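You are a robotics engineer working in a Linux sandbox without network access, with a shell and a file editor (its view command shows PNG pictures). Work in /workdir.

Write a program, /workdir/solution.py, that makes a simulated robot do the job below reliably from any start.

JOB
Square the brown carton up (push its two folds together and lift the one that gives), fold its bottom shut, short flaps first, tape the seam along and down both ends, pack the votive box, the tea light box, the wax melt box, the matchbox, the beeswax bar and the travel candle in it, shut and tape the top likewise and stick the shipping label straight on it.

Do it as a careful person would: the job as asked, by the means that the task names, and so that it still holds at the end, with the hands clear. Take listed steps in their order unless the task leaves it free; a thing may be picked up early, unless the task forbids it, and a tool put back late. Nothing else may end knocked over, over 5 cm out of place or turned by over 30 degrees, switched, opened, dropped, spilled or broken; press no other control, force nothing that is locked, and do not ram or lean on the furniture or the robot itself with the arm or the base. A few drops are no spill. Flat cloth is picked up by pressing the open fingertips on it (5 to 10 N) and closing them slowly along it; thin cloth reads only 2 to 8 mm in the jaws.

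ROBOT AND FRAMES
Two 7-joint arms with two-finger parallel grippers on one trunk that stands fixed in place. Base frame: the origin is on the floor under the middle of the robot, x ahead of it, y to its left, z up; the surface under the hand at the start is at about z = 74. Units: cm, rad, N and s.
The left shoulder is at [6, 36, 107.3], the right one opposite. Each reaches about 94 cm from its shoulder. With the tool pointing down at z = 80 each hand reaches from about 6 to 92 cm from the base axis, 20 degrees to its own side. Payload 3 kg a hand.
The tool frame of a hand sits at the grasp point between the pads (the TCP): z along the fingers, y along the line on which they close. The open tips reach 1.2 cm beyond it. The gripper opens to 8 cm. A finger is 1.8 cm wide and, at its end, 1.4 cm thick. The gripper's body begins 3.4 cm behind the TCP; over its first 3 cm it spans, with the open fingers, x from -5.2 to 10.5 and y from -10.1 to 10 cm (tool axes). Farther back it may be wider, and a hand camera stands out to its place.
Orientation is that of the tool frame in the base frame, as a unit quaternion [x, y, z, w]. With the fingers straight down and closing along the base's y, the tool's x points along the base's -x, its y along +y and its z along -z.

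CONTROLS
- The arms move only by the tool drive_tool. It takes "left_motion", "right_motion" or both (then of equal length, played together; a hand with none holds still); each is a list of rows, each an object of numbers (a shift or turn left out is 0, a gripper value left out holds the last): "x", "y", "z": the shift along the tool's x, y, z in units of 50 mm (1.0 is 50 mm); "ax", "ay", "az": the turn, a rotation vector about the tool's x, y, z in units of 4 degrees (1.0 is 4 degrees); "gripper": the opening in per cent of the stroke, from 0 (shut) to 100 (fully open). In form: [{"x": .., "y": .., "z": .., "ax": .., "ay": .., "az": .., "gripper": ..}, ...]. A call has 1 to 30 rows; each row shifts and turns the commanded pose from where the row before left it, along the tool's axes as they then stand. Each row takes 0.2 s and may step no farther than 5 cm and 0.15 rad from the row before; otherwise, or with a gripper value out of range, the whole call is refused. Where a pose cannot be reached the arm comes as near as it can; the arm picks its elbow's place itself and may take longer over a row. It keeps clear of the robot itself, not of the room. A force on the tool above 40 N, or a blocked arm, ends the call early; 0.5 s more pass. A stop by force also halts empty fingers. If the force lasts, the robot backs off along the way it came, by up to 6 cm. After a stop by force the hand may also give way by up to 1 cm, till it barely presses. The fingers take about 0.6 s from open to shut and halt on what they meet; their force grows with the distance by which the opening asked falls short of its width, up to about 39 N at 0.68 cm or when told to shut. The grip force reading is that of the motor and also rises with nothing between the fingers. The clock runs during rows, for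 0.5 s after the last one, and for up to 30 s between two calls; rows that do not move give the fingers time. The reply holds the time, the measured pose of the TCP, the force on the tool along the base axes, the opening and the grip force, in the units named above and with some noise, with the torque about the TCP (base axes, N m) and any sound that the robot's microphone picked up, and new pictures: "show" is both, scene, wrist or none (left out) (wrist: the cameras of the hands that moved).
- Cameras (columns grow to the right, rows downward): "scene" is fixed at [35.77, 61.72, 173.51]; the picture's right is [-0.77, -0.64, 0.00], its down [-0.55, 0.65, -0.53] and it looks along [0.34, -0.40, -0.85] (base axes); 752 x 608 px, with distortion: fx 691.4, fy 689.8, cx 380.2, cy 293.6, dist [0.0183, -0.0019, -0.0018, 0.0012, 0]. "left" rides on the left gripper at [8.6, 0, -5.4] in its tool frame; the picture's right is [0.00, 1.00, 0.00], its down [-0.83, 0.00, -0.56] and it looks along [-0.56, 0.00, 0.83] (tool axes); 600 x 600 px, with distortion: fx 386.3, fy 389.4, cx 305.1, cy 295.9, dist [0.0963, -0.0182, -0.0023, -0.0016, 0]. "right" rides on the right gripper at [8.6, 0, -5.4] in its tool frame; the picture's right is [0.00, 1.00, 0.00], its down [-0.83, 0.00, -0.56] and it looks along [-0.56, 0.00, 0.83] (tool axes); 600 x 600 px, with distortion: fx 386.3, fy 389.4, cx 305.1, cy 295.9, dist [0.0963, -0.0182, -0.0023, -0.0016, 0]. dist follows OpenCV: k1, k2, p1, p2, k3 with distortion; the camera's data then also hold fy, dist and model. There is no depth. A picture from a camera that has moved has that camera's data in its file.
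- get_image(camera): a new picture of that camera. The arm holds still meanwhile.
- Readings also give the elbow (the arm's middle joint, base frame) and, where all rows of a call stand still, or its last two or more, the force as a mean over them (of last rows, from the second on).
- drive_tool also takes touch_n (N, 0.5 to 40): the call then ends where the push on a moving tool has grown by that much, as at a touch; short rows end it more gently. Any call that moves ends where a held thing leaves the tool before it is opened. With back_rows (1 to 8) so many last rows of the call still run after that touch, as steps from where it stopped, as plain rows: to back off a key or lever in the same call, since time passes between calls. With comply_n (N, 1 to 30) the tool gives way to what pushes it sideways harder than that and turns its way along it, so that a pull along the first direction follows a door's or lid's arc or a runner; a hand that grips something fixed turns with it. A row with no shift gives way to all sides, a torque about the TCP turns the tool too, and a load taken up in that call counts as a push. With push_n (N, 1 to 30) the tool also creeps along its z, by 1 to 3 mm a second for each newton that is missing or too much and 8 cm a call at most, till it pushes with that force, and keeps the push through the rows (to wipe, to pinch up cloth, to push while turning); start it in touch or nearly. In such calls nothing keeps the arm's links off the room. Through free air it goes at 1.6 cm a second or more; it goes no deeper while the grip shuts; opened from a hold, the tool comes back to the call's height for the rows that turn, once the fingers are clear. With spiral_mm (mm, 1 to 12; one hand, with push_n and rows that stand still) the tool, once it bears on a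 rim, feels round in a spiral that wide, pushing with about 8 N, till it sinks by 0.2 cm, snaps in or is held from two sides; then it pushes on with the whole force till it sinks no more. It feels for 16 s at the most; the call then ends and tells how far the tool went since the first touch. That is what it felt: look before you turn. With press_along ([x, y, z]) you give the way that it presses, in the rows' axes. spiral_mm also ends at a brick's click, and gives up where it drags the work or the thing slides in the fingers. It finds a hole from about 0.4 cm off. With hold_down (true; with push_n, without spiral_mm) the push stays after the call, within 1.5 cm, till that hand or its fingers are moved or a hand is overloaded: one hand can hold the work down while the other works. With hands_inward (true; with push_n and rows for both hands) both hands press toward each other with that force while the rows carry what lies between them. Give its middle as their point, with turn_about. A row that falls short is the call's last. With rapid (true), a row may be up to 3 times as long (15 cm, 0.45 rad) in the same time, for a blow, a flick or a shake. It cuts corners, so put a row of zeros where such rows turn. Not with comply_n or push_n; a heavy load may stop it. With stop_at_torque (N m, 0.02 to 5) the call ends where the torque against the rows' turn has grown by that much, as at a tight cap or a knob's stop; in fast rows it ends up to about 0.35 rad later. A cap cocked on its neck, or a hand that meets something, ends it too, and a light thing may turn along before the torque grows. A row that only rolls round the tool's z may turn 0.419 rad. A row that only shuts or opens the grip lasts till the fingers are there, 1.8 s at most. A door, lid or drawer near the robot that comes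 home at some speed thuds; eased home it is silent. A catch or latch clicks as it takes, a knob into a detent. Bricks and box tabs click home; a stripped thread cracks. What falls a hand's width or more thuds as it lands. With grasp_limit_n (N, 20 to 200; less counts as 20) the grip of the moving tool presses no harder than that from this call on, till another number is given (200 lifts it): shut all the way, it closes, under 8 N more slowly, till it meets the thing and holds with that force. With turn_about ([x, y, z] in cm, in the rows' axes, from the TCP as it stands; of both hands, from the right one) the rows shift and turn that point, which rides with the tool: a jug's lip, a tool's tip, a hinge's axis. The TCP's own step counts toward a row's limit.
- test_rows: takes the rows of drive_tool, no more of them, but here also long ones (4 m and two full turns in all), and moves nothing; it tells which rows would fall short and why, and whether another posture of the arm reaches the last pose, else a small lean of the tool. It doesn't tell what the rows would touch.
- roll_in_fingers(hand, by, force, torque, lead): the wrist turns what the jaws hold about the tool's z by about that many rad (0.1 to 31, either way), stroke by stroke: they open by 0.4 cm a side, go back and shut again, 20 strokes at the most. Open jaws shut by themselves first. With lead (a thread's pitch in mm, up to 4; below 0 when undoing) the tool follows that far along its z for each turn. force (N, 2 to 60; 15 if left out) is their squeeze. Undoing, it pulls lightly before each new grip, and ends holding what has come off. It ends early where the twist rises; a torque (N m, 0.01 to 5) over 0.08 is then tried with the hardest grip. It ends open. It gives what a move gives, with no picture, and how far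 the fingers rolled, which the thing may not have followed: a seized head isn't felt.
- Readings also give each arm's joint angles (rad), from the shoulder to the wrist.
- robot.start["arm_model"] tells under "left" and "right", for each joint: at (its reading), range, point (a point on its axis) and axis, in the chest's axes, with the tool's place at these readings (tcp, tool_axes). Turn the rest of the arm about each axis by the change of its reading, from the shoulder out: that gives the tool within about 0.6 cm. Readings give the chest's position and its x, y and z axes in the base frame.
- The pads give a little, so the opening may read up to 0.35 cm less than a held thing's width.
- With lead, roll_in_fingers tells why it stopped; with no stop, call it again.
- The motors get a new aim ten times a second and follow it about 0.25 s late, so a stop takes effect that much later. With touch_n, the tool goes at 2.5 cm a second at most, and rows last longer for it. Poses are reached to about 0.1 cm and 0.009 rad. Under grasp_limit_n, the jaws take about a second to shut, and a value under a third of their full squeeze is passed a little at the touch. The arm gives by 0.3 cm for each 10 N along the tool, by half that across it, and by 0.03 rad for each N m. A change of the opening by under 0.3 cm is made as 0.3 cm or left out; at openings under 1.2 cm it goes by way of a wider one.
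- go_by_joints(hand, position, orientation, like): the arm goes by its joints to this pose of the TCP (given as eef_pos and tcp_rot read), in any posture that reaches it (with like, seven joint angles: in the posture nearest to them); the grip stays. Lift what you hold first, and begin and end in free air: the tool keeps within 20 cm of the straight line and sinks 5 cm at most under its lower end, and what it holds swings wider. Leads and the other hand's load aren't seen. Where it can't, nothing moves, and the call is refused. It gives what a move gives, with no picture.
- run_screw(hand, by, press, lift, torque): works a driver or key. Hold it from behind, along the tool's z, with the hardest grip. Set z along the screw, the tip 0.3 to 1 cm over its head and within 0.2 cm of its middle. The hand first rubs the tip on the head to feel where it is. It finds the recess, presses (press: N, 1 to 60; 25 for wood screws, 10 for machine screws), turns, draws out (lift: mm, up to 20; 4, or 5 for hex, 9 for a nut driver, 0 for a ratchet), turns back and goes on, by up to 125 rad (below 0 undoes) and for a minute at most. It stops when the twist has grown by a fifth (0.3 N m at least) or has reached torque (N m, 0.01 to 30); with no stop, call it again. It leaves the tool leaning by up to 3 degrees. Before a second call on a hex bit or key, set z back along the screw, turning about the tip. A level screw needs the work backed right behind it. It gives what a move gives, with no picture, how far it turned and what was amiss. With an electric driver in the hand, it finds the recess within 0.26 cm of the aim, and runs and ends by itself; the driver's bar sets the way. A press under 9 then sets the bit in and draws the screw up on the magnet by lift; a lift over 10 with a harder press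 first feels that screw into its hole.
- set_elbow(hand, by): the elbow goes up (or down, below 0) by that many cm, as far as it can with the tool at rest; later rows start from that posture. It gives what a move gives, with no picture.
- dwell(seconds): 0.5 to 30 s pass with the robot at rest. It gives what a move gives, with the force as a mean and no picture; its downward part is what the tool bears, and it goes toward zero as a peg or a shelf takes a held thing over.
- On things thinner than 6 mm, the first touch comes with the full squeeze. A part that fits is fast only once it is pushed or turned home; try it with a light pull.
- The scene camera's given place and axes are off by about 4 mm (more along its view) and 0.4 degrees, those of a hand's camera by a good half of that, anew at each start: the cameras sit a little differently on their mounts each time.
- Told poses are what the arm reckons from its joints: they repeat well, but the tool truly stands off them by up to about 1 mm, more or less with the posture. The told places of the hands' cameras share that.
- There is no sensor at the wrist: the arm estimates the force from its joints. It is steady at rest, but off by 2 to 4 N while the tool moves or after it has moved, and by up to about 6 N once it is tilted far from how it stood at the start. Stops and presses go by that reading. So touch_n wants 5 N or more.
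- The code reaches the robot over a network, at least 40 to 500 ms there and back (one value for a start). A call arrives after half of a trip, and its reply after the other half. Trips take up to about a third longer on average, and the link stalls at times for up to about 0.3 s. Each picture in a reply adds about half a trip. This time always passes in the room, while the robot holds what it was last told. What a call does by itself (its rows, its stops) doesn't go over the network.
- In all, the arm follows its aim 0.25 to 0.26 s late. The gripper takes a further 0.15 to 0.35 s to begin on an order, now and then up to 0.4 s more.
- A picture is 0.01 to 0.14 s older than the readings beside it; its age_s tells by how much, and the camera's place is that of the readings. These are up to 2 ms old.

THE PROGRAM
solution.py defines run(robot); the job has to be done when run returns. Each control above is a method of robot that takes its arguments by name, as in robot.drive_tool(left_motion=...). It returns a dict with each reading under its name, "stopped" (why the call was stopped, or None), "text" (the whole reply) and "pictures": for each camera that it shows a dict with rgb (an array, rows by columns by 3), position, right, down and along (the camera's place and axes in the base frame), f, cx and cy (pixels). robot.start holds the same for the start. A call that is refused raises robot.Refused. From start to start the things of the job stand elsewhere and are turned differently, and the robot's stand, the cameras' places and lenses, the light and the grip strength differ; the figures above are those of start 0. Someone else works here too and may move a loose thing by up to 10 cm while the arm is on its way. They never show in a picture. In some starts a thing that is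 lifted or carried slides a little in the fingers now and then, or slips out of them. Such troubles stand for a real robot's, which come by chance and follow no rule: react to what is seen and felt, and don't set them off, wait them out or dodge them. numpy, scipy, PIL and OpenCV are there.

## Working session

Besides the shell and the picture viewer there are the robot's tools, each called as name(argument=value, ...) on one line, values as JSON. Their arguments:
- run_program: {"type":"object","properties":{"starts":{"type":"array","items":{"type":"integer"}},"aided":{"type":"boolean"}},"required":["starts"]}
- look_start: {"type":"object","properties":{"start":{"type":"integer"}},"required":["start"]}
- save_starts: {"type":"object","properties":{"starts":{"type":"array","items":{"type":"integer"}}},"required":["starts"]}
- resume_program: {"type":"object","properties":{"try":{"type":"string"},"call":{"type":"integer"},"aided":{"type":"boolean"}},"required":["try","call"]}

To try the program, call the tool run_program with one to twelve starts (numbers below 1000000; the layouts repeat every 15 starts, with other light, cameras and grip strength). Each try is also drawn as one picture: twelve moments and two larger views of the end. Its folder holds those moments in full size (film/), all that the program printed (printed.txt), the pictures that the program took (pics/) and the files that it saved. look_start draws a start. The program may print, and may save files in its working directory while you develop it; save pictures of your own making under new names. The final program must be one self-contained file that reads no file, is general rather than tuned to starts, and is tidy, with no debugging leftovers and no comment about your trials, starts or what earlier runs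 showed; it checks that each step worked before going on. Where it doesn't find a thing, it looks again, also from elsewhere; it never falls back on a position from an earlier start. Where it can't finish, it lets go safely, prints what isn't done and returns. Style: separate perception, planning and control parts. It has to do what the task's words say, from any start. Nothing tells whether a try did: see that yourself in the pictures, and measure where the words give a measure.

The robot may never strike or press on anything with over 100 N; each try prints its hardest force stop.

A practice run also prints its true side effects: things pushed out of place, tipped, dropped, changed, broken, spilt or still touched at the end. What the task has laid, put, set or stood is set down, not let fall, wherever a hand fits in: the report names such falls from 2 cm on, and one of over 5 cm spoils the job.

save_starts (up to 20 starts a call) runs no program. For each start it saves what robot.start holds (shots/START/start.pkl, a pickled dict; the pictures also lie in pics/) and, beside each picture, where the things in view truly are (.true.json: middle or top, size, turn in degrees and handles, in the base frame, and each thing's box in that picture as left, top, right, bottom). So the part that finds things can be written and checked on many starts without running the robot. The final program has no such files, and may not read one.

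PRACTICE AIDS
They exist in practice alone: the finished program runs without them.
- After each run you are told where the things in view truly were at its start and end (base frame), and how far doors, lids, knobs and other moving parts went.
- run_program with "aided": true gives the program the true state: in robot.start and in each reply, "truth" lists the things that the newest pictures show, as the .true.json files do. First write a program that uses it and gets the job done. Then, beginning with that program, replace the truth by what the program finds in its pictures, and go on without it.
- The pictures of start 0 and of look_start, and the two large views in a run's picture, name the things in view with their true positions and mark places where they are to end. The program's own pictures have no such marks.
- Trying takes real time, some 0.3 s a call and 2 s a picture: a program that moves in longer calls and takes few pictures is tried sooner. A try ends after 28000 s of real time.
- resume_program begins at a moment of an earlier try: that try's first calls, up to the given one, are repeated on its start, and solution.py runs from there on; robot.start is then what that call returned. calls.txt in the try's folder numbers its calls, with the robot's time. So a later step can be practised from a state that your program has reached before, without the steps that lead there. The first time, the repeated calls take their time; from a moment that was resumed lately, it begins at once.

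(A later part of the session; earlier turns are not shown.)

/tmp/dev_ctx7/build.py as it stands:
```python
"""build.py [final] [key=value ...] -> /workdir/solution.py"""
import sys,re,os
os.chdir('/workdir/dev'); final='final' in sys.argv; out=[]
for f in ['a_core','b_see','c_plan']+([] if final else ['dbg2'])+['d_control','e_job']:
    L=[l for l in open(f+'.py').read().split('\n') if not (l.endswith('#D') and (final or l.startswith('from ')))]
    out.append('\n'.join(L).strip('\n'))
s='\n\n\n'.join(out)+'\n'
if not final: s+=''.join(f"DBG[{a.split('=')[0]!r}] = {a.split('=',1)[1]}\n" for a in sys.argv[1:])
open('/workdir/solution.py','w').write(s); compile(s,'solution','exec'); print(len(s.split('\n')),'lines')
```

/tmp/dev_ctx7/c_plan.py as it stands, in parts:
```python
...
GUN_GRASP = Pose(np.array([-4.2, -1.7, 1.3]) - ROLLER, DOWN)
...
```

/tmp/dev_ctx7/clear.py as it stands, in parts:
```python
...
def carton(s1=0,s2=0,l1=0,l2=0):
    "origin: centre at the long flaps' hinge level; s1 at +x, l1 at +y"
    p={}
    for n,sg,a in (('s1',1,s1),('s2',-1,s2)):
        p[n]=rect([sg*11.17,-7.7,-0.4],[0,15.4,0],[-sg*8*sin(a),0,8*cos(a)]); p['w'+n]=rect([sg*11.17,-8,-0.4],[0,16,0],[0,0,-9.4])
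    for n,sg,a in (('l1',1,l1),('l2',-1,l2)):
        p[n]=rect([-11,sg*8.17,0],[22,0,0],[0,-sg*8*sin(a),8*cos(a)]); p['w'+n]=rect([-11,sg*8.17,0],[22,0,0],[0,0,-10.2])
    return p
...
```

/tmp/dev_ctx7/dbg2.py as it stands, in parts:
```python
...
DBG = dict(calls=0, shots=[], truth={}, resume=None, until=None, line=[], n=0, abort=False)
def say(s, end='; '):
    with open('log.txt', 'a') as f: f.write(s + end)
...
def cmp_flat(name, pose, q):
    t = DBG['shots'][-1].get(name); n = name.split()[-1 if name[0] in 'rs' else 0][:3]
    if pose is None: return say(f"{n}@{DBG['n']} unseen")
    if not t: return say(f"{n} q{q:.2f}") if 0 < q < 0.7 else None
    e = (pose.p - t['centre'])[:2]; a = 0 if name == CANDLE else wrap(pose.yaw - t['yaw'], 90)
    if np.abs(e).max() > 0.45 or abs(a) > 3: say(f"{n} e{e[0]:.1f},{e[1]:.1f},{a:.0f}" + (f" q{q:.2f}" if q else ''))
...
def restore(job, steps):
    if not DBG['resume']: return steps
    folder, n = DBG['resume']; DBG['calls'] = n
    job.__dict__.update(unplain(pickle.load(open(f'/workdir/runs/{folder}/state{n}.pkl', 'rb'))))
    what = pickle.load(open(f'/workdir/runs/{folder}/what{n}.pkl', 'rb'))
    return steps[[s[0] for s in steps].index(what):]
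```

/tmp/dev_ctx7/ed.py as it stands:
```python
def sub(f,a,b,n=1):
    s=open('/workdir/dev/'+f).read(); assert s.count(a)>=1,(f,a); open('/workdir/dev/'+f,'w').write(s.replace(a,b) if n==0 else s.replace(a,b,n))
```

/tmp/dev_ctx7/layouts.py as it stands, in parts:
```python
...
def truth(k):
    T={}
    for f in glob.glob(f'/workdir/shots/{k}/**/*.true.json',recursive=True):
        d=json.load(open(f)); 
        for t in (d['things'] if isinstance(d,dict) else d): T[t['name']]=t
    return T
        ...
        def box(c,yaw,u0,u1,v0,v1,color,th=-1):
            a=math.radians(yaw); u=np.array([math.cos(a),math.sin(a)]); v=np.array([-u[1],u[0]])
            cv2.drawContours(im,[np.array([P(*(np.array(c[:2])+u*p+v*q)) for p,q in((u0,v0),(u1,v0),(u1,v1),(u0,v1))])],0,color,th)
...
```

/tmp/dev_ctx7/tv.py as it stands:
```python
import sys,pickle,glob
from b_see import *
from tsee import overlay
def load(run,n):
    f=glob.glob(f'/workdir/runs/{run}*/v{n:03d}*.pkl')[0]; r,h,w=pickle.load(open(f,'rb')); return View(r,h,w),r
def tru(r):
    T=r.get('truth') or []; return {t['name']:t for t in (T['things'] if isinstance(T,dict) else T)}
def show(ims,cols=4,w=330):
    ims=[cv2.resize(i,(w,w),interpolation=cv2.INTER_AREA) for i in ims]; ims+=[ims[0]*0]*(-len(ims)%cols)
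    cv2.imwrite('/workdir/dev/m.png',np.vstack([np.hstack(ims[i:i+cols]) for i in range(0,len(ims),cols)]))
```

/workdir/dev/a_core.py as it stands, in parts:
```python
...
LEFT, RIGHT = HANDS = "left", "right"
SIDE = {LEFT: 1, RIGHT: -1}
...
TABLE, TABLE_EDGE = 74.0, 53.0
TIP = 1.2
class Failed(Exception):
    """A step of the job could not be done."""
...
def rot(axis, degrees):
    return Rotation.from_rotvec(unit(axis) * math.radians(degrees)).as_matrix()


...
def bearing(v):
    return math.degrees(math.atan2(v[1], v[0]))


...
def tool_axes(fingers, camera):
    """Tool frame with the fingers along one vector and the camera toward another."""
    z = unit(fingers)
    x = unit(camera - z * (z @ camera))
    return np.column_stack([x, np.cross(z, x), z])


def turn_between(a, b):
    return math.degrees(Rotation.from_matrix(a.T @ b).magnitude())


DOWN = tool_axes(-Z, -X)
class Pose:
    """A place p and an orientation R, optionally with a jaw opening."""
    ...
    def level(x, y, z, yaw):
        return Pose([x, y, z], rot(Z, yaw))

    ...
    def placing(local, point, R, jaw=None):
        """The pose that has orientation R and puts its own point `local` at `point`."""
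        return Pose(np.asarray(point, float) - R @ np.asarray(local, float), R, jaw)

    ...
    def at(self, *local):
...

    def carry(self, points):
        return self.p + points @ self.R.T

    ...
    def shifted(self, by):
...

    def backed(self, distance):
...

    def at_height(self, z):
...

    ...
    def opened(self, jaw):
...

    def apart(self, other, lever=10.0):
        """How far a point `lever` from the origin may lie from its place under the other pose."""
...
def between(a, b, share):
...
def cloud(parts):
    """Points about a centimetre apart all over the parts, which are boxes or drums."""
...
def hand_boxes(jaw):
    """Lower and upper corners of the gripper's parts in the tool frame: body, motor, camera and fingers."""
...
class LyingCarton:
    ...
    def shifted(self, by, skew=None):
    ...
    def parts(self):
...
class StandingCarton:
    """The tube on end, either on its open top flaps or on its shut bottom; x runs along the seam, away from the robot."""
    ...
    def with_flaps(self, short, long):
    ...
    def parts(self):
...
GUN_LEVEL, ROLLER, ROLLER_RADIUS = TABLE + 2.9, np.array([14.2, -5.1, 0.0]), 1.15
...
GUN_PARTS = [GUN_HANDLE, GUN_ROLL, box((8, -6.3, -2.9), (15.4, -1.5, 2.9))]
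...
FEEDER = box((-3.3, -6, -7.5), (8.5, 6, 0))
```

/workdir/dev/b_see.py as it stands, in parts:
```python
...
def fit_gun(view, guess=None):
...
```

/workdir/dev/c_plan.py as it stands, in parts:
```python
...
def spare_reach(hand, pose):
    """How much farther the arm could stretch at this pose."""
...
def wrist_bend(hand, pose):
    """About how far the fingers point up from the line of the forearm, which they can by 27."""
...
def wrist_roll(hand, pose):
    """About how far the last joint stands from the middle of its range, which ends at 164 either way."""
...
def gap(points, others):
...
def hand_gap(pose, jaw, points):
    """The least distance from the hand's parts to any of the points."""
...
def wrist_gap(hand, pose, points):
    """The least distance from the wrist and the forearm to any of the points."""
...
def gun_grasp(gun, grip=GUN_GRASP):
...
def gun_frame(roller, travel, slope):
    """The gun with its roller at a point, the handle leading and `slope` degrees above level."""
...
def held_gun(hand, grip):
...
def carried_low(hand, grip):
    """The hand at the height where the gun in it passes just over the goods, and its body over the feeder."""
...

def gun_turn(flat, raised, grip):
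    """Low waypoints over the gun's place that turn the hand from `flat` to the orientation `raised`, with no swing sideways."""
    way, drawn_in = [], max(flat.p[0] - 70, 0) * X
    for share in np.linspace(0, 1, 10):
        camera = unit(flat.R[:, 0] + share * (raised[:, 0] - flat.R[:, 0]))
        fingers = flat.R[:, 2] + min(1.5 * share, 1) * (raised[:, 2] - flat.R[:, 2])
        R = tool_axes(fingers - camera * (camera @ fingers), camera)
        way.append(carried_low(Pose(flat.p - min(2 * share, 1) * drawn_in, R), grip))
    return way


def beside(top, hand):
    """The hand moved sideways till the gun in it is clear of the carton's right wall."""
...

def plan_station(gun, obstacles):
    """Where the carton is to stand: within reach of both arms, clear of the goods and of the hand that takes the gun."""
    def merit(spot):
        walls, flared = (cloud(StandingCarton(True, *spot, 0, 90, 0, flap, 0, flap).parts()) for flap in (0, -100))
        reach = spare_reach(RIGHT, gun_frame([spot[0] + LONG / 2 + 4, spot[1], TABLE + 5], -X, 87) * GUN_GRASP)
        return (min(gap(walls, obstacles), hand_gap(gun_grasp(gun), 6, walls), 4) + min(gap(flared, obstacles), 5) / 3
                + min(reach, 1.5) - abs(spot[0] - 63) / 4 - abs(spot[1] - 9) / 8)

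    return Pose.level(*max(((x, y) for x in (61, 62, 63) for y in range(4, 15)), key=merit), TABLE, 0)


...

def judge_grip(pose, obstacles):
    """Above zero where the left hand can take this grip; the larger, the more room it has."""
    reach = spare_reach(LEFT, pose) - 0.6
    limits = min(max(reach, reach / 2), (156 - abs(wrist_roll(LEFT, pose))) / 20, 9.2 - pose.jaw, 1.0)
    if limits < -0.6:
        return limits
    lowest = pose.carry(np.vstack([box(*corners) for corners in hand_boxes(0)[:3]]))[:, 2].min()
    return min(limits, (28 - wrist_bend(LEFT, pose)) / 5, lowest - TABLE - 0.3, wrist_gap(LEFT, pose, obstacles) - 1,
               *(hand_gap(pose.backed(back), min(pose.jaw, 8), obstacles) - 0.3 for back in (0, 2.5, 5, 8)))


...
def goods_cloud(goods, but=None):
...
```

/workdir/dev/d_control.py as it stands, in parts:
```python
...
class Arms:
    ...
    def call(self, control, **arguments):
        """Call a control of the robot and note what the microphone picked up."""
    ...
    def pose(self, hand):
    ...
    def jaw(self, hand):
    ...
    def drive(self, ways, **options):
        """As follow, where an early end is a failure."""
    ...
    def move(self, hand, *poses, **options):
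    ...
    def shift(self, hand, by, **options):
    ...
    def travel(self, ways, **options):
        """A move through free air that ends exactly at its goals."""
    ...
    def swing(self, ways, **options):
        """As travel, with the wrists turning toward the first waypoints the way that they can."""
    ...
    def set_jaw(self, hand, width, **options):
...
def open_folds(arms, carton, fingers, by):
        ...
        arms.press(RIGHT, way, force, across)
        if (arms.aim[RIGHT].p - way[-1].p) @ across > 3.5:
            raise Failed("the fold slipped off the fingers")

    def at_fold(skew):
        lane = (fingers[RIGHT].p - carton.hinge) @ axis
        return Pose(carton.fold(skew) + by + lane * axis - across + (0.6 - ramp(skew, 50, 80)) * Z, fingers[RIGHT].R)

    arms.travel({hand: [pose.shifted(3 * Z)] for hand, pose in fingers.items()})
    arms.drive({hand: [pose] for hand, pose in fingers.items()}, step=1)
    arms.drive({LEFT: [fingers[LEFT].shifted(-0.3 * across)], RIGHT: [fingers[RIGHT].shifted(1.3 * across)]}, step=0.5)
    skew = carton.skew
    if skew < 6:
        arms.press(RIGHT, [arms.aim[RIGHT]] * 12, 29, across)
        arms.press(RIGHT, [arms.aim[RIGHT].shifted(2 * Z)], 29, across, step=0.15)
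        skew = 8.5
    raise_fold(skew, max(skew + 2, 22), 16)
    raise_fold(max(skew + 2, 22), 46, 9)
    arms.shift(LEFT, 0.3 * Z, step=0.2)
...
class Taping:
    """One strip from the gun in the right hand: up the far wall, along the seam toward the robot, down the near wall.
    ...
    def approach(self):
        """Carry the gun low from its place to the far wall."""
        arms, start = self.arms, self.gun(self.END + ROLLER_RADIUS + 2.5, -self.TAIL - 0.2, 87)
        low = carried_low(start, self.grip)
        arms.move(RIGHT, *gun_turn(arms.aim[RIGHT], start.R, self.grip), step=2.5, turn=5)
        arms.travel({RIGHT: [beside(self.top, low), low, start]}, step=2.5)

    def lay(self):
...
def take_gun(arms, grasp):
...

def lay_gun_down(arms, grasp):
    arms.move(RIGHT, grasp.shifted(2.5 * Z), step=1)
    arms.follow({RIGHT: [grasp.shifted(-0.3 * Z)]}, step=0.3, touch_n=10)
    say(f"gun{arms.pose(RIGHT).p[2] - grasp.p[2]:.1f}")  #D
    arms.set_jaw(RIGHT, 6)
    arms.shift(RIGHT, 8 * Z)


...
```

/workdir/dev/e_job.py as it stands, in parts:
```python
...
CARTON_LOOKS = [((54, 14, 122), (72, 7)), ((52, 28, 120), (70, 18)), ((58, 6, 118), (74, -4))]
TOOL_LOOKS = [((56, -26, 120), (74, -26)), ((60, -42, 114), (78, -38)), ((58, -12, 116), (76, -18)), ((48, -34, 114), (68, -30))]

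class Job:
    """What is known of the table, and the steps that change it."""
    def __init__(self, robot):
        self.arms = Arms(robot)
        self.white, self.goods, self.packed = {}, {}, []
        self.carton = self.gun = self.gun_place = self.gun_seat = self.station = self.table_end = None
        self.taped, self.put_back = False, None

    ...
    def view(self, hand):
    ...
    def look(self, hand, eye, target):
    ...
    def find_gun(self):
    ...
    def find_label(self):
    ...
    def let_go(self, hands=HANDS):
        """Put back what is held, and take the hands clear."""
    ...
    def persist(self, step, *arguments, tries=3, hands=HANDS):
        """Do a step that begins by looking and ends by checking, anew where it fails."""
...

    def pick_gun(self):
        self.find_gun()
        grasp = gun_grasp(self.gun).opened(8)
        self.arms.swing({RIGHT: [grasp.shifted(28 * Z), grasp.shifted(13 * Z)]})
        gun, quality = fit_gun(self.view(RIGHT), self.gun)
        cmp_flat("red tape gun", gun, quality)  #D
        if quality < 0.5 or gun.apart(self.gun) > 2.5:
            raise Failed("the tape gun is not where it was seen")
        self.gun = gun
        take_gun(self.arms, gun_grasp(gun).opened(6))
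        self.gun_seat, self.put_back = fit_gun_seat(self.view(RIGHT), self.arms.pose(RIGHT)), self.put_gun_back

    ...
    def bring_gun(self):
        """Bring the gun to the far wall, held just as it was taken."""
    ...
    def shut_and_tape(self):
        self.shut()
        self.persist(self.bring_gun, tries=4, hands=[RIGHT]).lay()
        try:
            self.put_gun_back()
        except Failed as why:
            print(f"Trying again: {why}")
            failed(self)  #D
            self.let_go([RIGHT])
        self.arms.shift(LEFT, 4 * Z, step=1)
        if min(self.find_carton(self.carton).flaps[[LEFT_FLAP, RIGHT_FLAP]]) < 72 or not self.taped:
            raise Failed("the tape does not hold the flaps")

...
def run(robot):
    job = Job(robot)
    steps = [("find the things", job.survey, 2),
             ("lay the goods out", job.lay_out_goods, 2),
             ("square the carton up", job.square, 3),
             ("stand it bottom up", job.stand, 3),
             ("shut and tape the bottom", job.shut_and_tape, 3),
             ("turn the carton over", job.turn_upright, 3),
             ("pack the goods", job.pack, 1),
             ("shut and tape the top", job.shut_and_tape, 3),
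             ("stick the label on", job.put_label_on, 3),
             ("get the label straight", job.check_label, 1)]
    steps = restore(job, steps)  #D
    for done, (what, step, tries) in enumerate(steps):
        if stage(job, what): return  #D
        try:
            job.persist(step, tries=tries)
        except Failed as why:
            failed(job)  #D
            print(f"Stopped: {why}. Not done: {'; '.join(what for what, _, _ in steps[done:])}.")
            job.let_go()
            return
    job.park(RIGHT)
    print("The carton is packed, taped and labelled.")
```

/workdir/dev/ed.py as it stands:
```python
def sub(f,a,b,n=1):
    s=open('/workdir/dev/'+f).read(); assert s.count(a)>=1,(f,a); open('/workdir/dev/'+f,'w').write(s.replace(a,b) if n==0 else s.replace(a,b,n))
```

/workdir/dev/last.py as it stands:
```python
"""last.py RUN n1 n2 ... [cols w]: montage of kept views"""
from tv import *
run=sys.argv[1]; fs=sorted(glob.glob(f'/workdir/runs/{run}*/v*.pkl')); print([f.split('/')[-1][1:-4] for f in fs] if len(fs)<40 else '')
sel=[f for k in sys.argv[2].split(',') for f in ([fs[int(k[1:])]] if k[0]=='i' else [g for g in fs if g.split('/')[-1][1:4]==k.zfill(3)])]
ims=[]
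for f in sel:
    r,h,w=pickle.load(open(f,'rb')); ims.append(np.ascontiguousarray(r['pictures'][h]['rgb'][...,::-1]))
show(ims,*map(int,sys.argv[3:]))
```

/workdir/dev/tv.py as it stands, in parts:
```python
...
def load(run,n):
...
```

```bash
cd /workdir/dev; ./rp last.py 074 i3,i4,i6,i7,i8,i12 3 400
```

```text
['002r', '004r', '007r', '019r', '022r', '024r', '027r', '031r', '035r', '037r', '039r', '042r', '046r', '050r', '052r', '054r', '056r', '059r', '062r', '066r', '070r', '072r']
```

View /workdir/dev/m.png

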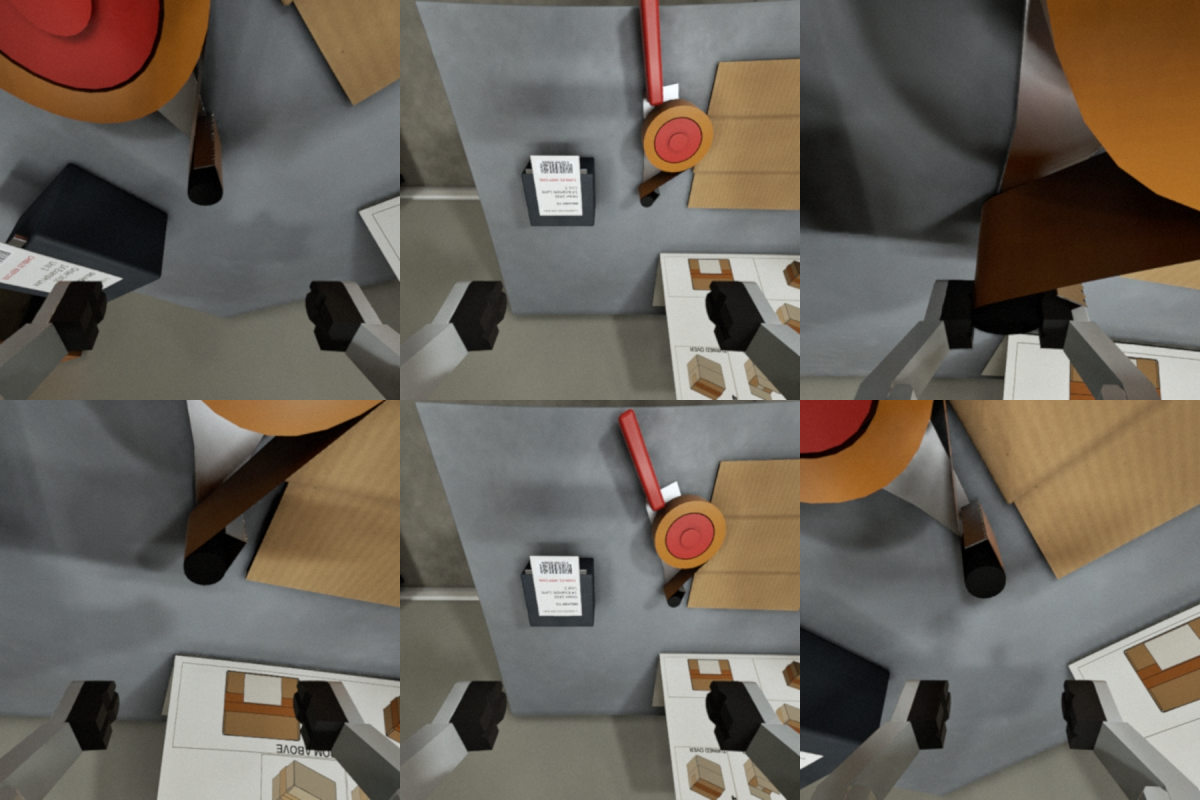

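```bash
cd /workdir/dev; cat > /tmp/e2.py <<'E'
from ed import sub
sub('c_plan.py','''def gun_turn(flat, raised, grip):
    """Low waypoints over the gun's place that turn the hand from `flat` to the orientation `raised`, with no swing sideways."""
    way, drawn_in = [], max(flat.p[0] - 70, 0) * X
''','''def gun_turn(flat, raised, grip):
    """Low waypoints over the gun's place that turn the hand from `flat` to the orientation `raised`, with no swing to the right."""
    def right_end(hand):
        return np.vstack(held_gun(hand, grip))[:, 1].min()

    way, drawn_in = [], max(flat.p[0] - 70, 0) * X
''')
sub('c_plan.py','''        R = tool_axes(fingers - camera * (camera @ fingers), camera)
        way.append(carried_low(Pose(flat.p - min(2 * share, 1) * drawn_in, R), grip))
''','''        hand = Pose(flat.p - min(2 * share, 1) * drawn_in, tool_axes(fingers - camera * (camera @ fingers), camera))
        way.append(carried_low(hand.shifted(max(right_end(flat) - right_end(hand), 0) * Y), grip))
''')
sub('c_plan.py','''def plan_station(''','''def gun_cloud(gun):
    return cloud([gun.carry(part) for part in GUN_PARTS])


def carrying_grip(gun, place, obstacles):
    """The grip that lifts a stray gun by its handle and lays it at its place, with its merit."""
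    grips = [Pose(GUN_GRASP.p, rot(Y, tilt) @ rot(Z, turn) @ DOWN, 6) for tilt in (0, -12, 12, -24) for turn in (0, 180)]
    ends = [(pose, np.vstack([obstacles, gun_cloud(pose)])) for pose in (gun, place)]
    merits = [min(judge_grip(gun_grasp(pose, grip), around, RIGHT) for pose, around in ends) for grip in grips]
    return max(merits), grips[np.argmax(np.minimum(merits, min(max(merits), 0.7)))]


def towed(gun, spots):
    """The gun's poses while its roller is drawn along the table through the spots, and its weight trails behind."""
    poses, weight = [gun], -2 * X
    for spot in spots:
        start = poses[-1].at(*ROLLER)
        for roller in np.linspace(start, [*spot, GUN_LEVEL], int(np.linalg.norm(spot - start[:2]) / 2) + 2)[1:]:
            poses.append(Pose.placing(ROLLER, roller, rot(Z, bearing(roller - poses[-1].at(*weight)) - bearing(ROLLER - weight))))
    return poses


def plan_tow(gun, place, obstacles):
    """The hand's way that tows a stray gun by its roller to where its handle can be taken."""
    tree, outline, (x, y, _) = cKDTree(obstacles), cloud(GUN_PARTS)[::5], gun.at(*ROLLER)
    present, choices = min(tree.query(gun.carry(outline))[0].min(), 1), []
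    for right in range(0, 21, 5):
        for end in ((x, y) for x in (58, 65, 72) for y in range(-12, -38, -5)):
            poses = towed(gun, np.array([(x, y - right), end]))
            free = min(tree.query(pose.carry(outline), distance_upper_bound=2)[0].min() for pose in poses[::2])
            if free > present - 0.3:
                choices.append((min(carrying_grip(poses[-1], place, obstacles)[0], 1) + min(free, 2) / 4 - len(poses) / 50, poses))
    pinches = [Pose([0, 0, 2.6], rot(Z, turn) @ rot(Y, tilt) @ DOWN, 5.5) for tilt in (0, -15, 15, -30, 30) for turn in (-30, 150, 0, 180, -60, 120)]
    for _, poses in sorted(choices, key=lambda choice: -choice[0]):
        for pinch in pinches:
            way = [gun_grasp(pose, pinch) for pose in poses]
            rolls = [wrist_roll(RIGHT, pose) for pose in way]
            if np.abs(np.diff(rolls)).max() < 90 and all(judge_grip(pose, obstacles, RIGHT) > 0.2 for pose in way[::2]):
                return way
    raise Failed("the tape gun lies out of reach")


def plan_station(''')
sub('c_plan.py','''def judge_grip(pose, obstacles):
    """Above zero where the left hand can take this grip; the larger, the more room it has."""
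    reach = spare_reach(LEFT, pose) - 0.6
    limits = min(max(reach, reach / 2), (156 - abs(wrist_roll(LEFT, pose))) / 20''','''def judge_grip(pose, obstacles, hand=LEFT):
    """Above zero where the hand can take this grip; the larger, the more room it has."""
    reach = spare_reach(hand, pose) - 0.6
    limits = min(max(reach, reach / 2), (156 - abs(wrist_roll(hand, pose))) / 20''')
sub('c_plan.py','''(28 - wrist_bend(LEFT, pose)) / 5, lowest - TABLE - 0.3, wrist_gap(LEFT, pose, obstacles) - 1,''','''(28 - wrist_bend(hand, pose)) / 5, lowest - TABLE - 0.3, wrist_gap(hand, pose, obstacles) - 1,''')
sub('d_control.py','''        """Carry the gun low from its place to the far wall."""
        arms, start = self.arms, self.gun(self.END + ROLLER_RADIUS + 2.5, -self.TAIL - 0.2, 87)
        low = carried_low(start, self.grip)
        arms.move(RIGHT, *gun_turn(arms.aim[RIGHT], start.R, self.grip), step=2.5, turn=5)
        arms.travel({RIGHT: [beside(self.top, low), low, start]}, step=2.5)
''','''        """Carry the gun to the far wall: low, and tipped toward the side on which it should land if it falls."""
        arms, start = self.arms, self.gun(self.END + ROLLER_RADIUS + 2.5, -self.TAIL - 0.2, 87)
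        low = carried_low(Pose(start.p - 4 * self.e2, rot(self.e1, -40) @ start.R), self.grip)
        arms.move(RIGHT, *gun_turn(arms.aim[RIGHT], low.R, self.grip), step=2.5, turn=5)
        arms.travel({RIGHT: [beside(self.top, low), low, start]}, step=2.5)
''')
sub('d_control.py','''def lay_gun_down(''','''def tow_gun(arms, way):
    """Pinch the gun's roller and draw it along the table."""
    arms.swing({RIGHT: [way[0].backed(26), way[0].backed(4)]})
    arms.move(RIGHT, way[0], step=0.5, touch_n=10)
    arms.set_jaw(RIGHT, 0)
    if not 2 < arms.jaw(RIGHT) < 3:
        raise Failed("the fingers did not close on the gun's roller")
    arms.move(RIGHT, *[pose.opened(None) for pose in way[1:]], step=1.5)
    arms.set_jaw(RIGHT, way[0].jaw)
    arms.shift(RIGHT, 8 * Z)


def carry_gun(arms, grasp, lane):
    """Take the gun that was just gripped over its place; if it has far to turn, it does so at y = `lane`."""
    lifted, goal = arms.aim[RIGHT].shifted(9 * Z), grasp.shifted(9 * Z)
    arms.move(RIGHT, lifted, step=2.5)
    if turn_between(lifted.R, goal.R) > 30:
        spot = [min(lifted.p[0], 70), lane, lifted.p[2]]
        arms.move(RIGHT, lifted.shifted((lane - lifted.p[1]) * Y), Pose(spot, lifted.R), step=2.5)
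        arms.swing({RIGHT: [Pose(spot, goal.R)]}, turn=6)
    arms.travel({RIGHT: [goal]}, step=2.5)


def lay_gun_down(''')
sub('e_job.py','''((48, -34, 114), (68, -30))]''','''((48, -34, 114), (68, -30)),
              ((68, -10, 114), (84, 2))]''')
sub('e_job.py','''self.gun_seat = self.station''','''self.gun_seat = self.feeder = self.station''')
sub('e_job.py','''        self.gun_place = self.gun
''','''        self.gun_place, self.feeder = self.gun, self.find_label().carry(FEEDER)
''')
sub('e_job.py','''    def pick_gun(self):
        self.find_gun()
        grasp = gun_grasp(self.gun).opened(8)
        self.arms.swing({RIGHT: [grasp.shifted(28 * Z), grasp.shifted(13 * Z)]})
        gun, quality = fit_gun(self.view(RIGHT), self.gun)
        cmp_flat("red tape gun", gun, quality)  #D
        if quality < 0.5 or gun.apart(self.gun) > 2.5:
            raise Failed("the tape gun is not where it was seen")
        self.gun = gun
        take_gun(self.arms, gun_grasp(gun).opened(6))
''','''    def refit_gun(self, view):
        gun, quality = fit_gun(view, self.gun)
        cmp_flat("red tape gun", gun, quality)  #D
        if quality < 0.5 or gun.apart(self.gun) > 2.5:
            raise Failed("the tape gun is not where it was seen")
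        self.gun = gun

    def bring_gun_back(self, obstacles):
        """Carry a stray gun to its place, or else tow it to where its handle can be taken."""
        arms, (x, y, _) = self.arms, self.gun.p
        self.refit_gun(self.look(RIGHT, (min(x - 14, 68), min(y - 8, -8), 112), self.gun.p))
        merit, grip = carrying_grip(self.gun, self.gun_place, obstacles)
        say(f"stray {self.gun.p[0]:.0f},{self.gun.p[1]:.0f},{self.gun.yaw:.0f} m{merit:.1f}")  #D
        if merit < 0:
            return tow_gun(arms, plan_tow(self.gun, self.gun_place, obstacles))
        grasp, goal = gun_grasp(self.gun, grip), gun_grasp(self.gun_place, grip).opened(None)
        arms.swing({RIGHT: [grasp.shifted(28 * Z), grasp.shifted(10 * Z)]})
        take_gun(arms, grasp)
        self.put_back = lambda: lay_gun_down(arms, arms.aim[RIGHT].at_height(goal.p[2]))
        carry_gun(arms, goal, self.carton.rim.p[1] - 34)
        lay_gun_down(arms, goal)
        self.put_back = None

    def tidy_gun(self, leeway=4):
        """See to it that the gun lies at its place, or within `leeway` of it and ready to be taken."""
        for _ in range(5):
            self.find_gun()
            off = self.gun.apart(self.gun_place)
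            obstacles = np.vstack([cloud([*self.carton.parts(), self.feeder]), goods_cloud(self.goods)])
            if off < 4 or off < leeway and judge_grip(gun_grasp(self.gun).opened(6), obstacles, RIGHT) > 0:
                return
            self.bring_gun_back(obstacles)
        raise Failed("the tape gun does not get back to its place")

    def pick_gun(self):
        self.tidy_gun(14)
        grasp = gun_grasp(self.gun).opened(8)
        self.arms.swing({RIGHT: [grasp.shifted(28 * Z), grasp.shifted(13 * Z)]})
        self.refit_gun(self.view(RIGHT))
        take_gun(self.arms, gun_grasp(self.gun).opened(6))
''')
sub('e_job.py','''             ("turn the carton over", job''','''             ("put the tape gun aside", job.tidy_gun, 3),
             ("turn the carton over", job''')
sub('e_job.py','''job.check_label, 1)]''','''job.check_label, 1),
             ("put the tape gun back", job.tidy_gun, 3)]''')
sub('e_job.py','''self.persist(self.bring_gun, tries=4''','''self.persist(self.bring_gun, tries=5''')
sub('e_job.py','''    def pick_gun(self):''','''    def pick_gun(self):''')
# fold fingers come down a little farther out, and gently
sub('d_control.py','''    arms.travel({hand: [pose.shifted(3 * Z)] for hand, pose in fingers.items()})
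    arms.drive({hand: [pose] for hand, pose in fingers.items()}, step=1)
''','''    outside = {hand: pose.shifted(0.35 * SIDE[hand] * across) for hand, pose in fingers.items()}
    arms.travel({hand: [pose.shifted(2 * Z)] for hand, pose in outside.items()})
    arms.drive({hand: [pose] for hand, pose in outside.items()}, step=0.4)
''')
E
./rp /tmp/e2.py; cat > /tmp/t5.py <<'E'
from c_plan import *
from layouts import truth
import time
G={8:([80.1,-27.2],16),12:([73.9,-29.1],10),14:([76,-28],5)}
for k in range(15):
    T={**truth(k+15),**truth(k)}; g=T.get('red tape gun'); g=(g['centre'][:2],g['yaw']) if g else G[k]
    gun=Pose.level(*g[0],GUN_LEVEL,g[1]); l=T['shipping label']; F=cloud([Pose.level(*l['centre'],l['yaw']+90).carry(FEEDER)])
    st=plan_station(gun,gun_cloud(gun)); o=f"{k} st{st.p[:2]}"
    for up in (False,True):
        C=StandingCarton(up,*st.p[:2],0,90,90,90,90,90); top=C.top; CC=cloud(C.parts())
        hold=Pose.placing([0,0,TIP],top.at(-2,0,0.2),rot(Y,-29)@tool_axes(-Z,-X),8); L=cloud([hold.carry(box(*c)) for c in hand_boxes(8)])
        start=gun_frame(top.at(11.35+1.15+2.5,0,-5.2),-X,87)*GUN_GRASP
        low=carried_low(Pose(start.p-4*Y,rot(X,-40)@start.R),GUN_GRASP)
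        W=gun_turn(gun_grasp(gun),low.R,GUN_GRASP)+[beside(top,low),low,start]
        P=[between(a,b,s) for a,b in zip(W,W[1:]) for s in (0,.25,.5,.75)]+[start]
        gc=[cloud(held_gun(p,GUN_GRASP)) for p in P]
        o+=f" | gunC{min(gap(CC,c) for c in gc):.1f} gunF{min(gap(F,c) for c in gc):.1f} gunL{min(gap(L,c) for c in gc):.1f} z{min(c[:,2].min() for c in gc)-74:.1f} hC{min(hand_gap(p,2,CC) for p in P):.1f} hF{min(hand_gap(p,2,F) for p in P):.1f} hL{min(hand_gap(p,2,L) for p in P):.0f} r{min(spare_reach(RIGHT,p) for p in P):.1f}"
    t0=time.time(); obs=np.vstack([CC,F])
    for r,y in (((78,st.p[1]-14),-130),((78,st.p[1]-18),-100),((70,-20),-80)):
        s=Pose.placing(ROLLER,[*r,GUN_LEVEL],rot(Z,y)); m=carrying_grip(s,gun,obs)[0]
        try: o+=f" [{m:.1f}"+(f">{plan_tow(s,gun,obs)[-1].p[:2].round()}" if m<0 else '')+']'
        except Failed: o+=' NONE]'
    print(o,f"{time.time()-t0:.0f}s")
E
./rp /tmp/t5.py
```

```text
0 st[63.  8.] | gunC2.5 gunF3.2 gunL3.8 z4.4 hC4.3 hF5.4 hL9 r2.0 | gunC2.5 gunF3.2 gunL6.0 z3.1 hC9.9 hF5.4 hL9 r1.5 [-6.7>[ 72. -27.]] [-4.2>[ 72. -27.]] [-1.6>[ 72. -27.]] 14s
1 st[63.  8.] | gunC2.5 gunF3.4 gunL4.0 z4.4 hC4.3 hF4.6 hL9 r2.0 | gunC2.5 gunF3.4 gunL6.7 z3.1 hC9.9 hF4.6 hL9 r1.5 [-6.7>[ 58. -27.]] [-4.2>[ 58. -27.]] [-1.6>[ 65. -32.]] 11s
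2 st[63.  8.] | gunC2.5 gunF5.8 gunL4.0 z4.4 hC4.3 hF4.6 hL8 r2.0 | gunC2.5 gunF5.8 gunL6.9 z3.1 hC9.5 hF4.6 hL9 r1.5 [-6.7>[ 58. -27.]] [-4.2>[ 72. -22.]] [-1.6>[ 65. -32.]] 10s
3 st[63.  8.] | gunC2.5 gunF6.8 gunL9.5 z4.4 hC4.3 hF4.6 hL9 r2.0 | gunC2.5 gunF6.8 gunL12.1 z3.1 hC9.9 hF4.6 hL9 r1.5 [-6.7>[ 72. -22.]] [-4.2>[ 72. -22.]] [-1.6>[ 72. -27.]] 13s
4 st[63.  8.] | gunC2.5 gunF5.0 gunL12.2 z4.4 hC4.3 hF6.8 hL9 r2.0 | gunC2.5 gunF5.0 gunL13.9 z3.1 hC9.9 hF6.8 hL9 r1.5 [-6.7>[ 72. -27.]] [-4.2>[ 72. -27.]] [-1.6>[ 72. -27.]] 12s
5 st[63.  8.] | gunC2.5 gunF3.4 gunL4.0 z4.4 hC4.3 hF4.6 hL9 r2.0 | gunC2.5 gunF3.4 gunL6.7 z3.1 hC9.9 hF4.6 hL9 r1.5 [-6.7>[ 58. -27.]] [-4.2>[ 58. -27.]] [-1.6>[ 65. -32.]] 12s
6 st[61. 13.] | gunC2.5 gunF5.3 gunL0.5 z4.4 hC4.3 hF99.0 hL4 r2.1 | gunC2.5 gunF5.3 gunL3.5 z3.1 hC5.2 hF99.0 hL6 r1.6 [-7.8>[ 65. -22.]] [-5.4>[ 72. -22.]] [0.8] 8s
7 st[63.  8.] | gunC2.5 gunF4.1 gunL11.8 z4.4 hC4.3 hF5.3 hL9 r2.0 | gunC2.5 gunF4.1 gunL13.8 z3.1 hC9.9 hF5.3 hL9 r1.5 [-6.7>[ 72. -27.]] [-4.2>[ 72. -27.]] [-1.6>[ 72. -27.]] 14s
8 st[63.  8.] | gunC2.5 gunF4.7 gunL11.9 z4.4 hC4.3 hF4.6 hL9 r2.0 | gunC2.5 gunF4.7 gunL14.5 z3.1 hC9.9 hF4.6 hL9 r1.5 [-6.7>[ 72. -27.]] [-4.2>[ 72. -27.]] [-1.6>[ 72. -27.]] 16s
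9 st[63.  8.] | gunC2.5 gunF3.4 gunL11.8 z4.4 hC4.3 hF4.6 hL9 r2.0 | gunC2.5 gunF3.4 gunL14.2 z3.1 hC9.9 hF4.6 hL9 r1.5 [-6.7>[ 65. -32.]] [-4.2>[ 72. -32.]] [-1.6>[ 72. -32.]] 16s
10 st[63.  8.] | gunC2.5 gunF3.4 gunL4.0 z4.4 hC4.3 hF4.6 hL9 r2.0 | gunC2.5 gunF3.4 gunL6.7 z3.1 hC9.9 hF4.6 hL9 r1.5 [-6.7>[ 58. -27.]] [-4.2>[ 58. -27.]] [-1.6>[ 65. -32.]] 11s
11 st[63.  8.] | gunC2.5 gunF3.4 gunL7.8 z4.4 hC4.3 hF4.6 hL9 r2.0 | gunC2.5 gunF3.4 gunL10.4 z3.1 hC9.9 hF4.6 hL9 r1.5 [-6.7>[ 65. -32.]] [-4.2>[ 65. -32.]] [-1.6>[ 72. -32.]] 14s
12 st[63.  8.] | gunC2.5 gunF3.4 gunL11.8 z4.4 hC4.3 hF4.6 hL9 r2.0 | gunC2.5 gunF3.4 gunL14.2 z3.1 hC9.9 hF4.6 hL9 r1.5 [-6.7>[ 65. -32.]] [-4.2>[ 72. -32.]] [-1.6>[ 72. -32.]] 14s
13 st[63.  8.] | gunC2.5 gunF7.1 gunL2.3 z4.4 hC4.3 hF4.9 hL8 r2.0 | gunC2.5 gunF7.1 gunL5.0 z3.1 hC9.8 hF4.9 hL9 r1.5 [-6.7>[ 58. -27.]] [-4.2>[ 72. -27.]] [-1.6>[ 72. -27.]] 8s
14 st[63.  8.] | gunC2.5 gunF4.9 gunL10.6 z4.4 hC4.3 hF4.6 hL9 r2.0 | gunC2.5 gunF4.9 gunL12.8 z3.1 hC9.9 hF4.6 hL9 r1.5 [-6.7>[ 72. -27.]] [-4.2>[ 72. -27.]] [-1.6>[ 72. -27.]] 14s
```

```bash
cd /workdir/dev; grep -c "def plan_tow" c_plan.py; cat > /tmp/e3.py <<'E'
from ed import sub
sub('c_plan.py','way, drawn_in = [], max(flat.p[0] - 70, 0) * X','way, drawn_in = [], (flat.p[0] - 73) * X')
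E
./rp /tmp/e3.py; cat > /tmp/t5.py <<'E'
from c_plan import *
from layouts import truth
G={8:([80.1,-27.2],16),12:([73.9,-29.1],10),14:([76,-28],5)}
for k in (0,1,3,6,8,13):
    T={**truth(k+15),**truth(k)}; g=T.get('red tape gun'); g=(g['centre'][:2],g['yaw']) if g else G[k]
    gun=Pose.level(*g[0],GUN_LEVEL,g[1]); l=T['shipping label']; F=cloud([Pose.level(*l['centre'],l['yaw']+90).carry(FEEDER)])
    st=plan_station(gun,gun_cloud(gun)); o=f"{k}"
    C=StandingCarton(False,*st.p[:2],0,90,90,90,90,90); top=C.top; CC=cloud(C.parts())
    hold=Pose.placing([0,0,TIP],top.at(-2,0,0.2),rot(Y,-29)@tool_axes(-Z,-X),8); L=cloud([hold.carry(box(*c)) for c in hand_boxes(8)])
    start=gun_frame(top.at(11.35+1.15+2.5,0,-5.2),-X,87)*GUN_GRASP
    low=carried_low(Pose(start.p-4*Y,rot(X,-40)@start.R),GUN_GRASP)
    for R in (low.R,(gun_frame([0,0,0],-X,40)*GUN_GRASP).R,(gun_frame([0,0,0],-X,75)*GUN_GRASP).R):
        W=gun_turn(gun_grasp(gun),R,GUN_GRASP)
        P=[between(a,b,s) for a,b in zip(W,W[1:]) for s in (0,.5)]
        gc=[cloud(held_gun(p,GUN_GRASP)) for p in P]
        o+=f" | gC{min(gap(CC,c) for c in gc):.1f} gF{min(gap(F,c) for c in gc):.1f} gL{min(gap(L,c) for c in gc):.1f} x{max(c[:,0].max() for c in gc)-gc[0][:,0].max():.1f} hC{min(hand_gap(p,2,CC) for p in P):.1f} r{min(spare_reach(RIGHT,p) for p in P):.1f}"
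    print(o)
E
./rp /tmp/t5.py
cat > x_drop.py <<'E'
DROPS=DBG.get('drops',[])
def approach(self):
    arms, start = self.arms, self.gun(self.END + ROLLER_RADIUS + 2.5, -self.TAIL - 0.2, 87)
    low = carried_low(Pose(start.p - 4 * self.e2, rot(self.e1, -40) @ start.R), self.grip)
    way=gun_turn(arms.aim[RIGHT], low.R, self.grip)+[beside(self.top, low), low, start]
    f=DROPS.pop(0); k=int(f)
    arms.move(RIGHT,*way[:k+1],between(way[k],way[k+1],f-k),step=2.5,turn=5)
    say(f"\nDROP {f} {arms.aim[RIGHT].p.round()}")
    arms.set_jaw(RIGHT,4.5); arms.call('dwell',seconds=1); arms.set_jaw(RIGHT,0)
    raise Failed('dropped')
def run(robot):
    job=Job(robot); restore(job,[(pickle.load(open('/workdir/runs/%s/what%d.pkl'%DBG['resume'],'rb')),)]); Taping.approach=approach
    DBG['calls']=0; job.feeder=job.find_label().carry(FEEDER); job.carton=job.carton.with_flaps(90,90)
    while DROPS:
        try: job.bring_gun()
        except Failed as why: say('F '+str(why)[:60]); job.let_go([RIGHT])
    try: job.persist(job.tidy_gun,hands=[RIGHT])
    except Failed as why: say('END '+str(why)[:60])
E
cat ../runs/071_start24/log.txt | cut -c1-200 | head -7; sed -n '1,400p' ../runs/071_start24/calls.txt | awk '$4!="drive_tool"{printf "%s:%s ",$1,substr($4,1,3)}' | cut -c1-900
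```

```text
1
0 | gC8.0 gF3.2 gL5.4 x0.0 hC8.9 r7.7 | gC14.7 gF3.2 gL15.5 x0.0 hC99.0 r8.3 | gC14.6 gF3.2 gL15.3 x0.0 hC99.0 r6.9
1 | gC8.0 gF3.4 gL5.8 x0.7 hC10.0 r7.9 | gC12.3 gF4.1 gL16.8 x1.5 hC99.0 r7.9 | gC12.1 gF4.1 gL17.7 x0.7 hC99.0 r5.3
3 | gC13.6 gF6.8 gL11.1 x0.0 hC16.8 r6.1 | gC20.3 gF7.2 gL23.9 x0.0 hC99.0 r5.6 | gC20.2 gF7.2 gL24.9 x0.0 hC99.0 r2.6
6 | gC3.7 gF4.8 gL4.0 x1.7 hC4.9 r6.2 | gC6.4 gF6.4 gL11.4 x2.9 hC4.9 r7.7 | gC6.3 gF6.7 gL12.1 x1.3 hC4.9 r5.1
8 | gC15.6 gF4.8 gL13.5 x0.0 hC99.0 r4.9 | gC20.8 gF7.6 gL25.2 x0.0 hC99.0 r4.3 | gC20.5 gF8.0 gL26.1 x0.0 hC99.0 r1.0
13 | gC6.9 gF7.3 gL4.1 x0.0 hC8.2 r6.9 | gC11.7 gF8.7 gL15.0 x0.0 hC9.6 r7.8 | gC11.7 gF8.7 gL15.5 x0.0 hC9.6 r5.1

[0] find: gun e0.6,0.1,0 q0.85; end 58.0; C9 73,-1,2 s2; 
[9] lay: bee0.1; 
[28] square: C32 73,-1,2 s2; C@56 q0.97 67.0,-7.4,2,44 e-0.0,0.5,-0,0; sunk0.30; sunk0.79; slid-0.2,-0.1; C81 67,-9,2 s80; 
[81] stand: C85 67,-9,2 s80; C@103 q0.94 62.8,8.2,-1,79,-4,-5,-1,-4 e-0.0,0.5,-1 th79 ; 
[103] shut: C@107 q0.97 62.8,8.3,-1,79,-4,-4,-1,-3 e-0.0,0.5,-1 th79 ; C@120 q0.94 62.7,8.4,-5,87,78,-2,77,-2 e0.2,0.5,-0 th87 ; C@141 q1.00 63.1,8.2,-9,88,89,92,90,90 e0.0,0.6,0 th88 ; slide-0.6,-0; 
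[196] turn: C@200 q0.94 63.4,8.1,-8,88,85,88,89,87 e0.0,0.5,-0 th88 ; C@221 q0.99 63.0,8.4,0,92,-4,-1,0,-2 e0.0,0.5,0 th88 ; 
1:go_ 2:get 3:go_ 4:go_ 5:get 6:go_ 7:get 8:go_ 9:get 13:get 27:go_ 28:get 29:go_ 30:get 31:go_ 32:get 34:get 35:get 50:go_ 52:get 54:go_ 56:get 58:get 59:get 75:go_ 77:get 79:go_ 81:get 82:go_ 83:get 84:go_ 85:get 86:go_ 89:get 90:get 99:go_ 100:get 101:go_ 103:get 104:go_ 105:get 106:go_ 107:get 109:get 110:get 115:go_ 117:get 118:go_ 120:get 122:get 123:get 139:go_ 141:get 142:go_ 143:get 145:get 148:get 153:get 180:get 184:get 191:go_ 192:get 194:go_ 196:get 197:go_ 198:get 199:go_ 200:get 201:go_ 202:go_ 205:get 206:get 217:go_ 219:get 220:go_ 221:get 222:go_ 223:get 224:go_ 225:get 228:get 229:get 235:go_ 237:get 239:go_ 241:get 242:go_ 243:go_ 244:get 246:get 263:get 265:go_ 267:get 269:get 282:go_ 284:get 286:get 300:get 302:go_ 304:get 306:get 320:get 322:go_ 324:get 326:get 339:go_ 341:get 343:get 356:get 358:go_ 360:get 363:get 376:go_ 378:get 381:get 394:get 396:go_ 398:get 4
```

```bash
cd /workdir/dev; sed -i 's/job.carton=job.carton.with_flaps(90,90)/job.find_carton(job.carton.with_flaps(90,90),((-4,30),),[RIGHT])/' x_drop.py; python build.py resume="('071_start24',103)" drops="[10.7,8.5,5.0,11.2]"; cat x_drop.py >> ../solution.py
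```

```text
2167 lines
```

resume_program(try="071_start24", call=141, aided=true)

```text
start 24: the program did not end by itself; ended at 18280 s after 14293 calls; force stops 0; side effects: pc carton back bottom is still touched; pc carton front bottom is still touched; picture: runs/075_start24/film.png
truly, at the start (base frame, cm): brown carton middle [72.4, 9.9, 74.2], turned -88.0 degrees; votive box middle [57.7, 26.8, 76.1], turned -109.0 degrees; brown carton inside top [67.9, 9.7, 82.3], turned -88.0 degrees; tea light box middle [72.0, 38.0, 75.7], turned -92.0 degrees; wax melt box middle [80.5, 40.4, 75.4], turned -44.0 degrees; matchbox middle [91.1, 33.8, 74.9], turned 81.0 degrees; beeswax bar middle [91.1, 16.7, 75.1], turned 94.0 degrees; travel candle middle [71.1, 47.2, 75.8], turned 75.0 degrees; shipping label middle [77.5, -44.0, 81.5], turned -90.0 degrees; brown carton back bottom flap middle [63.9, -6.4, 75.1], turned to 0.0 degrees (shut 90.0, open 0.0); brown carton back wall middle [73.0, -6.1, 75.1], turned to 178.0 degrees (shut 90.0, open 0.0); brown carton left bottom flap middle [63.6, 12.6, 74.8], turned to 0.0 degrees (shut 90.0, open 0.0); brown carton front bottom flap middle [63.3, 9.5, 74.2], turned to 0.0 degrees (shut 90.0, open 0.0); red tape gun middle [73.9, -29.1, 76.9], turned 10.0 degrees; brown carton left wall middle [72.3, 12.9, 74.8], turned to 2.0 degrees (shut 90.0, open 0.0)
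truly, at the end (base frame, cm): brown carton middle [64.7, 15.7, 87.1], turned 172.0 degrees; votive box middle [57.7, 26.8, 76.1], turned -109.0 degrees; tea light box middle [72.0, 38.0, 75.7], turned -92.0 degrees; wax melt box middle [80.5, 40.4, 75.4], turned -44.0 degrees; matchbox middle [91.1, 33.8, 74.9], turned 81.0 degrees; beeswax bar middle [59.5, 47.4, 75.1], turned 156.0 degrees; travel candle middle [71.1, 47.2, 75.8], turned 75.0 degrees; shipping label middle [77.5, -44.0, 81.5], turned -90.0 degrees; brown carton right bottom flap middle [56.2, 8.6, 91.8], turned to 90.0 degrees (shut 90.0, open 0.0); brown carton back bottom flap middle [62.3, 3.7, 92.2], turned to 90.3 degrees (shut 90.0, open 0.0); brown carton front bottom flap middle [64.1, 11.7, 92.2], turned to 90.3 degrees (shut 90.0, open 0.0); brown carton left bottom flap middle [70.3, 6.8, 91.8], turned to 90.0 degrees (shut 90.0, open 0.0); brown carton right wall middle [52.2, 9.3, 87.1], turned to 87.6 degrees (shut 90.0, open 0.0); brown carton back wall middle [61.7, -0.3, 87.1], turned to 92.4 degrees (shut 90.0, open 0.0); brown carton left wall middle [74.3, 6.1, 87.1], turned to 87.6 degrees (shut 90.0, open 0.0); brown carton right top flap middle [52.2, 9.3, 78.4], turned to -0.0 degrees (shut 90.0, open 0.0)
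truly, parts that move: brown carton back bottom flap turns from 90 (shut) to 0 (open) degrees: 0 at the start, -2.6 to 90.3 on the way, 90.3 at the end; brown carton back wall turns from 90 (shut) to 0 (open) degrees: 178 at the start, 45 to 178 on the way, 92.4 at the end; brown carton left bottom flap turns from 90 (shut) to 0 (open) degrees: 0 at the start, 0 to 112.4 on the way, 90 at the end; brown carton front bottom flap turns from 90 (shut) to 0 (open) degrees: 0 at the start, -1.5 to 90.3 on the way, 90.3 at the end; brown carton left wall turns from 90 (shut) to 0 (open) degrees: 2 at the start, 2 to 135 on the way, 87.6 at the end; brown carton left top flap turns from 90 (shut) to 0 (open) degrees: 0 at the start, 0 to 1.4 on the way, 0 at the end; brown carton front top flap turns from 90 (shut) to 0 (open) degrees: 0 at the start, -0.2 to 1.9 on the way, 0.1 at the end; brown carton back top flap turns from 90 (shut) to 0 (open) degrees: 0 at the start, -0.4 to 1.9 on the way, -0.1 at the end
Could not put it back: the gun has slipped out of the fingers
```

```bash
cd /workdir/runs; d=$(ls -d 075*); echo $d; cut -c1-420 $d/log.txt
```

```text
075_start24
lab e0.5,0.1,-0 q0.96; C@4 q1.00 63.1,8.2,-9,87,88,94,90,90 e0.0,0.6,0 th88 ; gun e0.5,0.4,1 q0.87; 
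DROP 10.7 [79. -3. 96.]; F dropped; 
FAILED@16 the gun has slipped out of the fingers put_gun_back:2060;  L[60.5,8.2,93.8]F[-3,1,25]w7.9 R[79.0,-2.6,96.3]F[-1,2,0]w0.0; gun q0.32; gun q0.30; gun q0.34; gun q0.29; gun e-4.9,-36.6,7; F the tape gun cannot be found; gun q0.32; gun q0.37; gun q0.27; gun q0.42; gun e-4.9,-36.6,7; F the tape gun cannot be found; gun q0.31; gun q0.39; gun q0.34; gun q0.40; gun e-4.9,-36.6,7; F the tape gun cannot be found; gun
```

```bash
cd /workdir/runs/075_start24; du -sh .; ls v*.pkl | awk '{n=substr($1,2)+0; if(n>45) print}' | xargs rm -f; ls pics | sort -n | tail -n +60 | sed 's/^/pics\//' | xargs rm -f; head -c 3000 log.txt > l2; mv l2 log.txt; df -h /workdir | tail -1; cd ../../dev
./rp last.py 075 i6,i8,i10 3 430
```

```text
11G	.
/dev/vda        252G  4.4G   77G   6% /
['002r', '004r', '006r', '008r', '011r', '022r', '024r', '026r', '028r', '030r', '032r', '034r', '036r', '038r', '040r', '042r', '044r']
```

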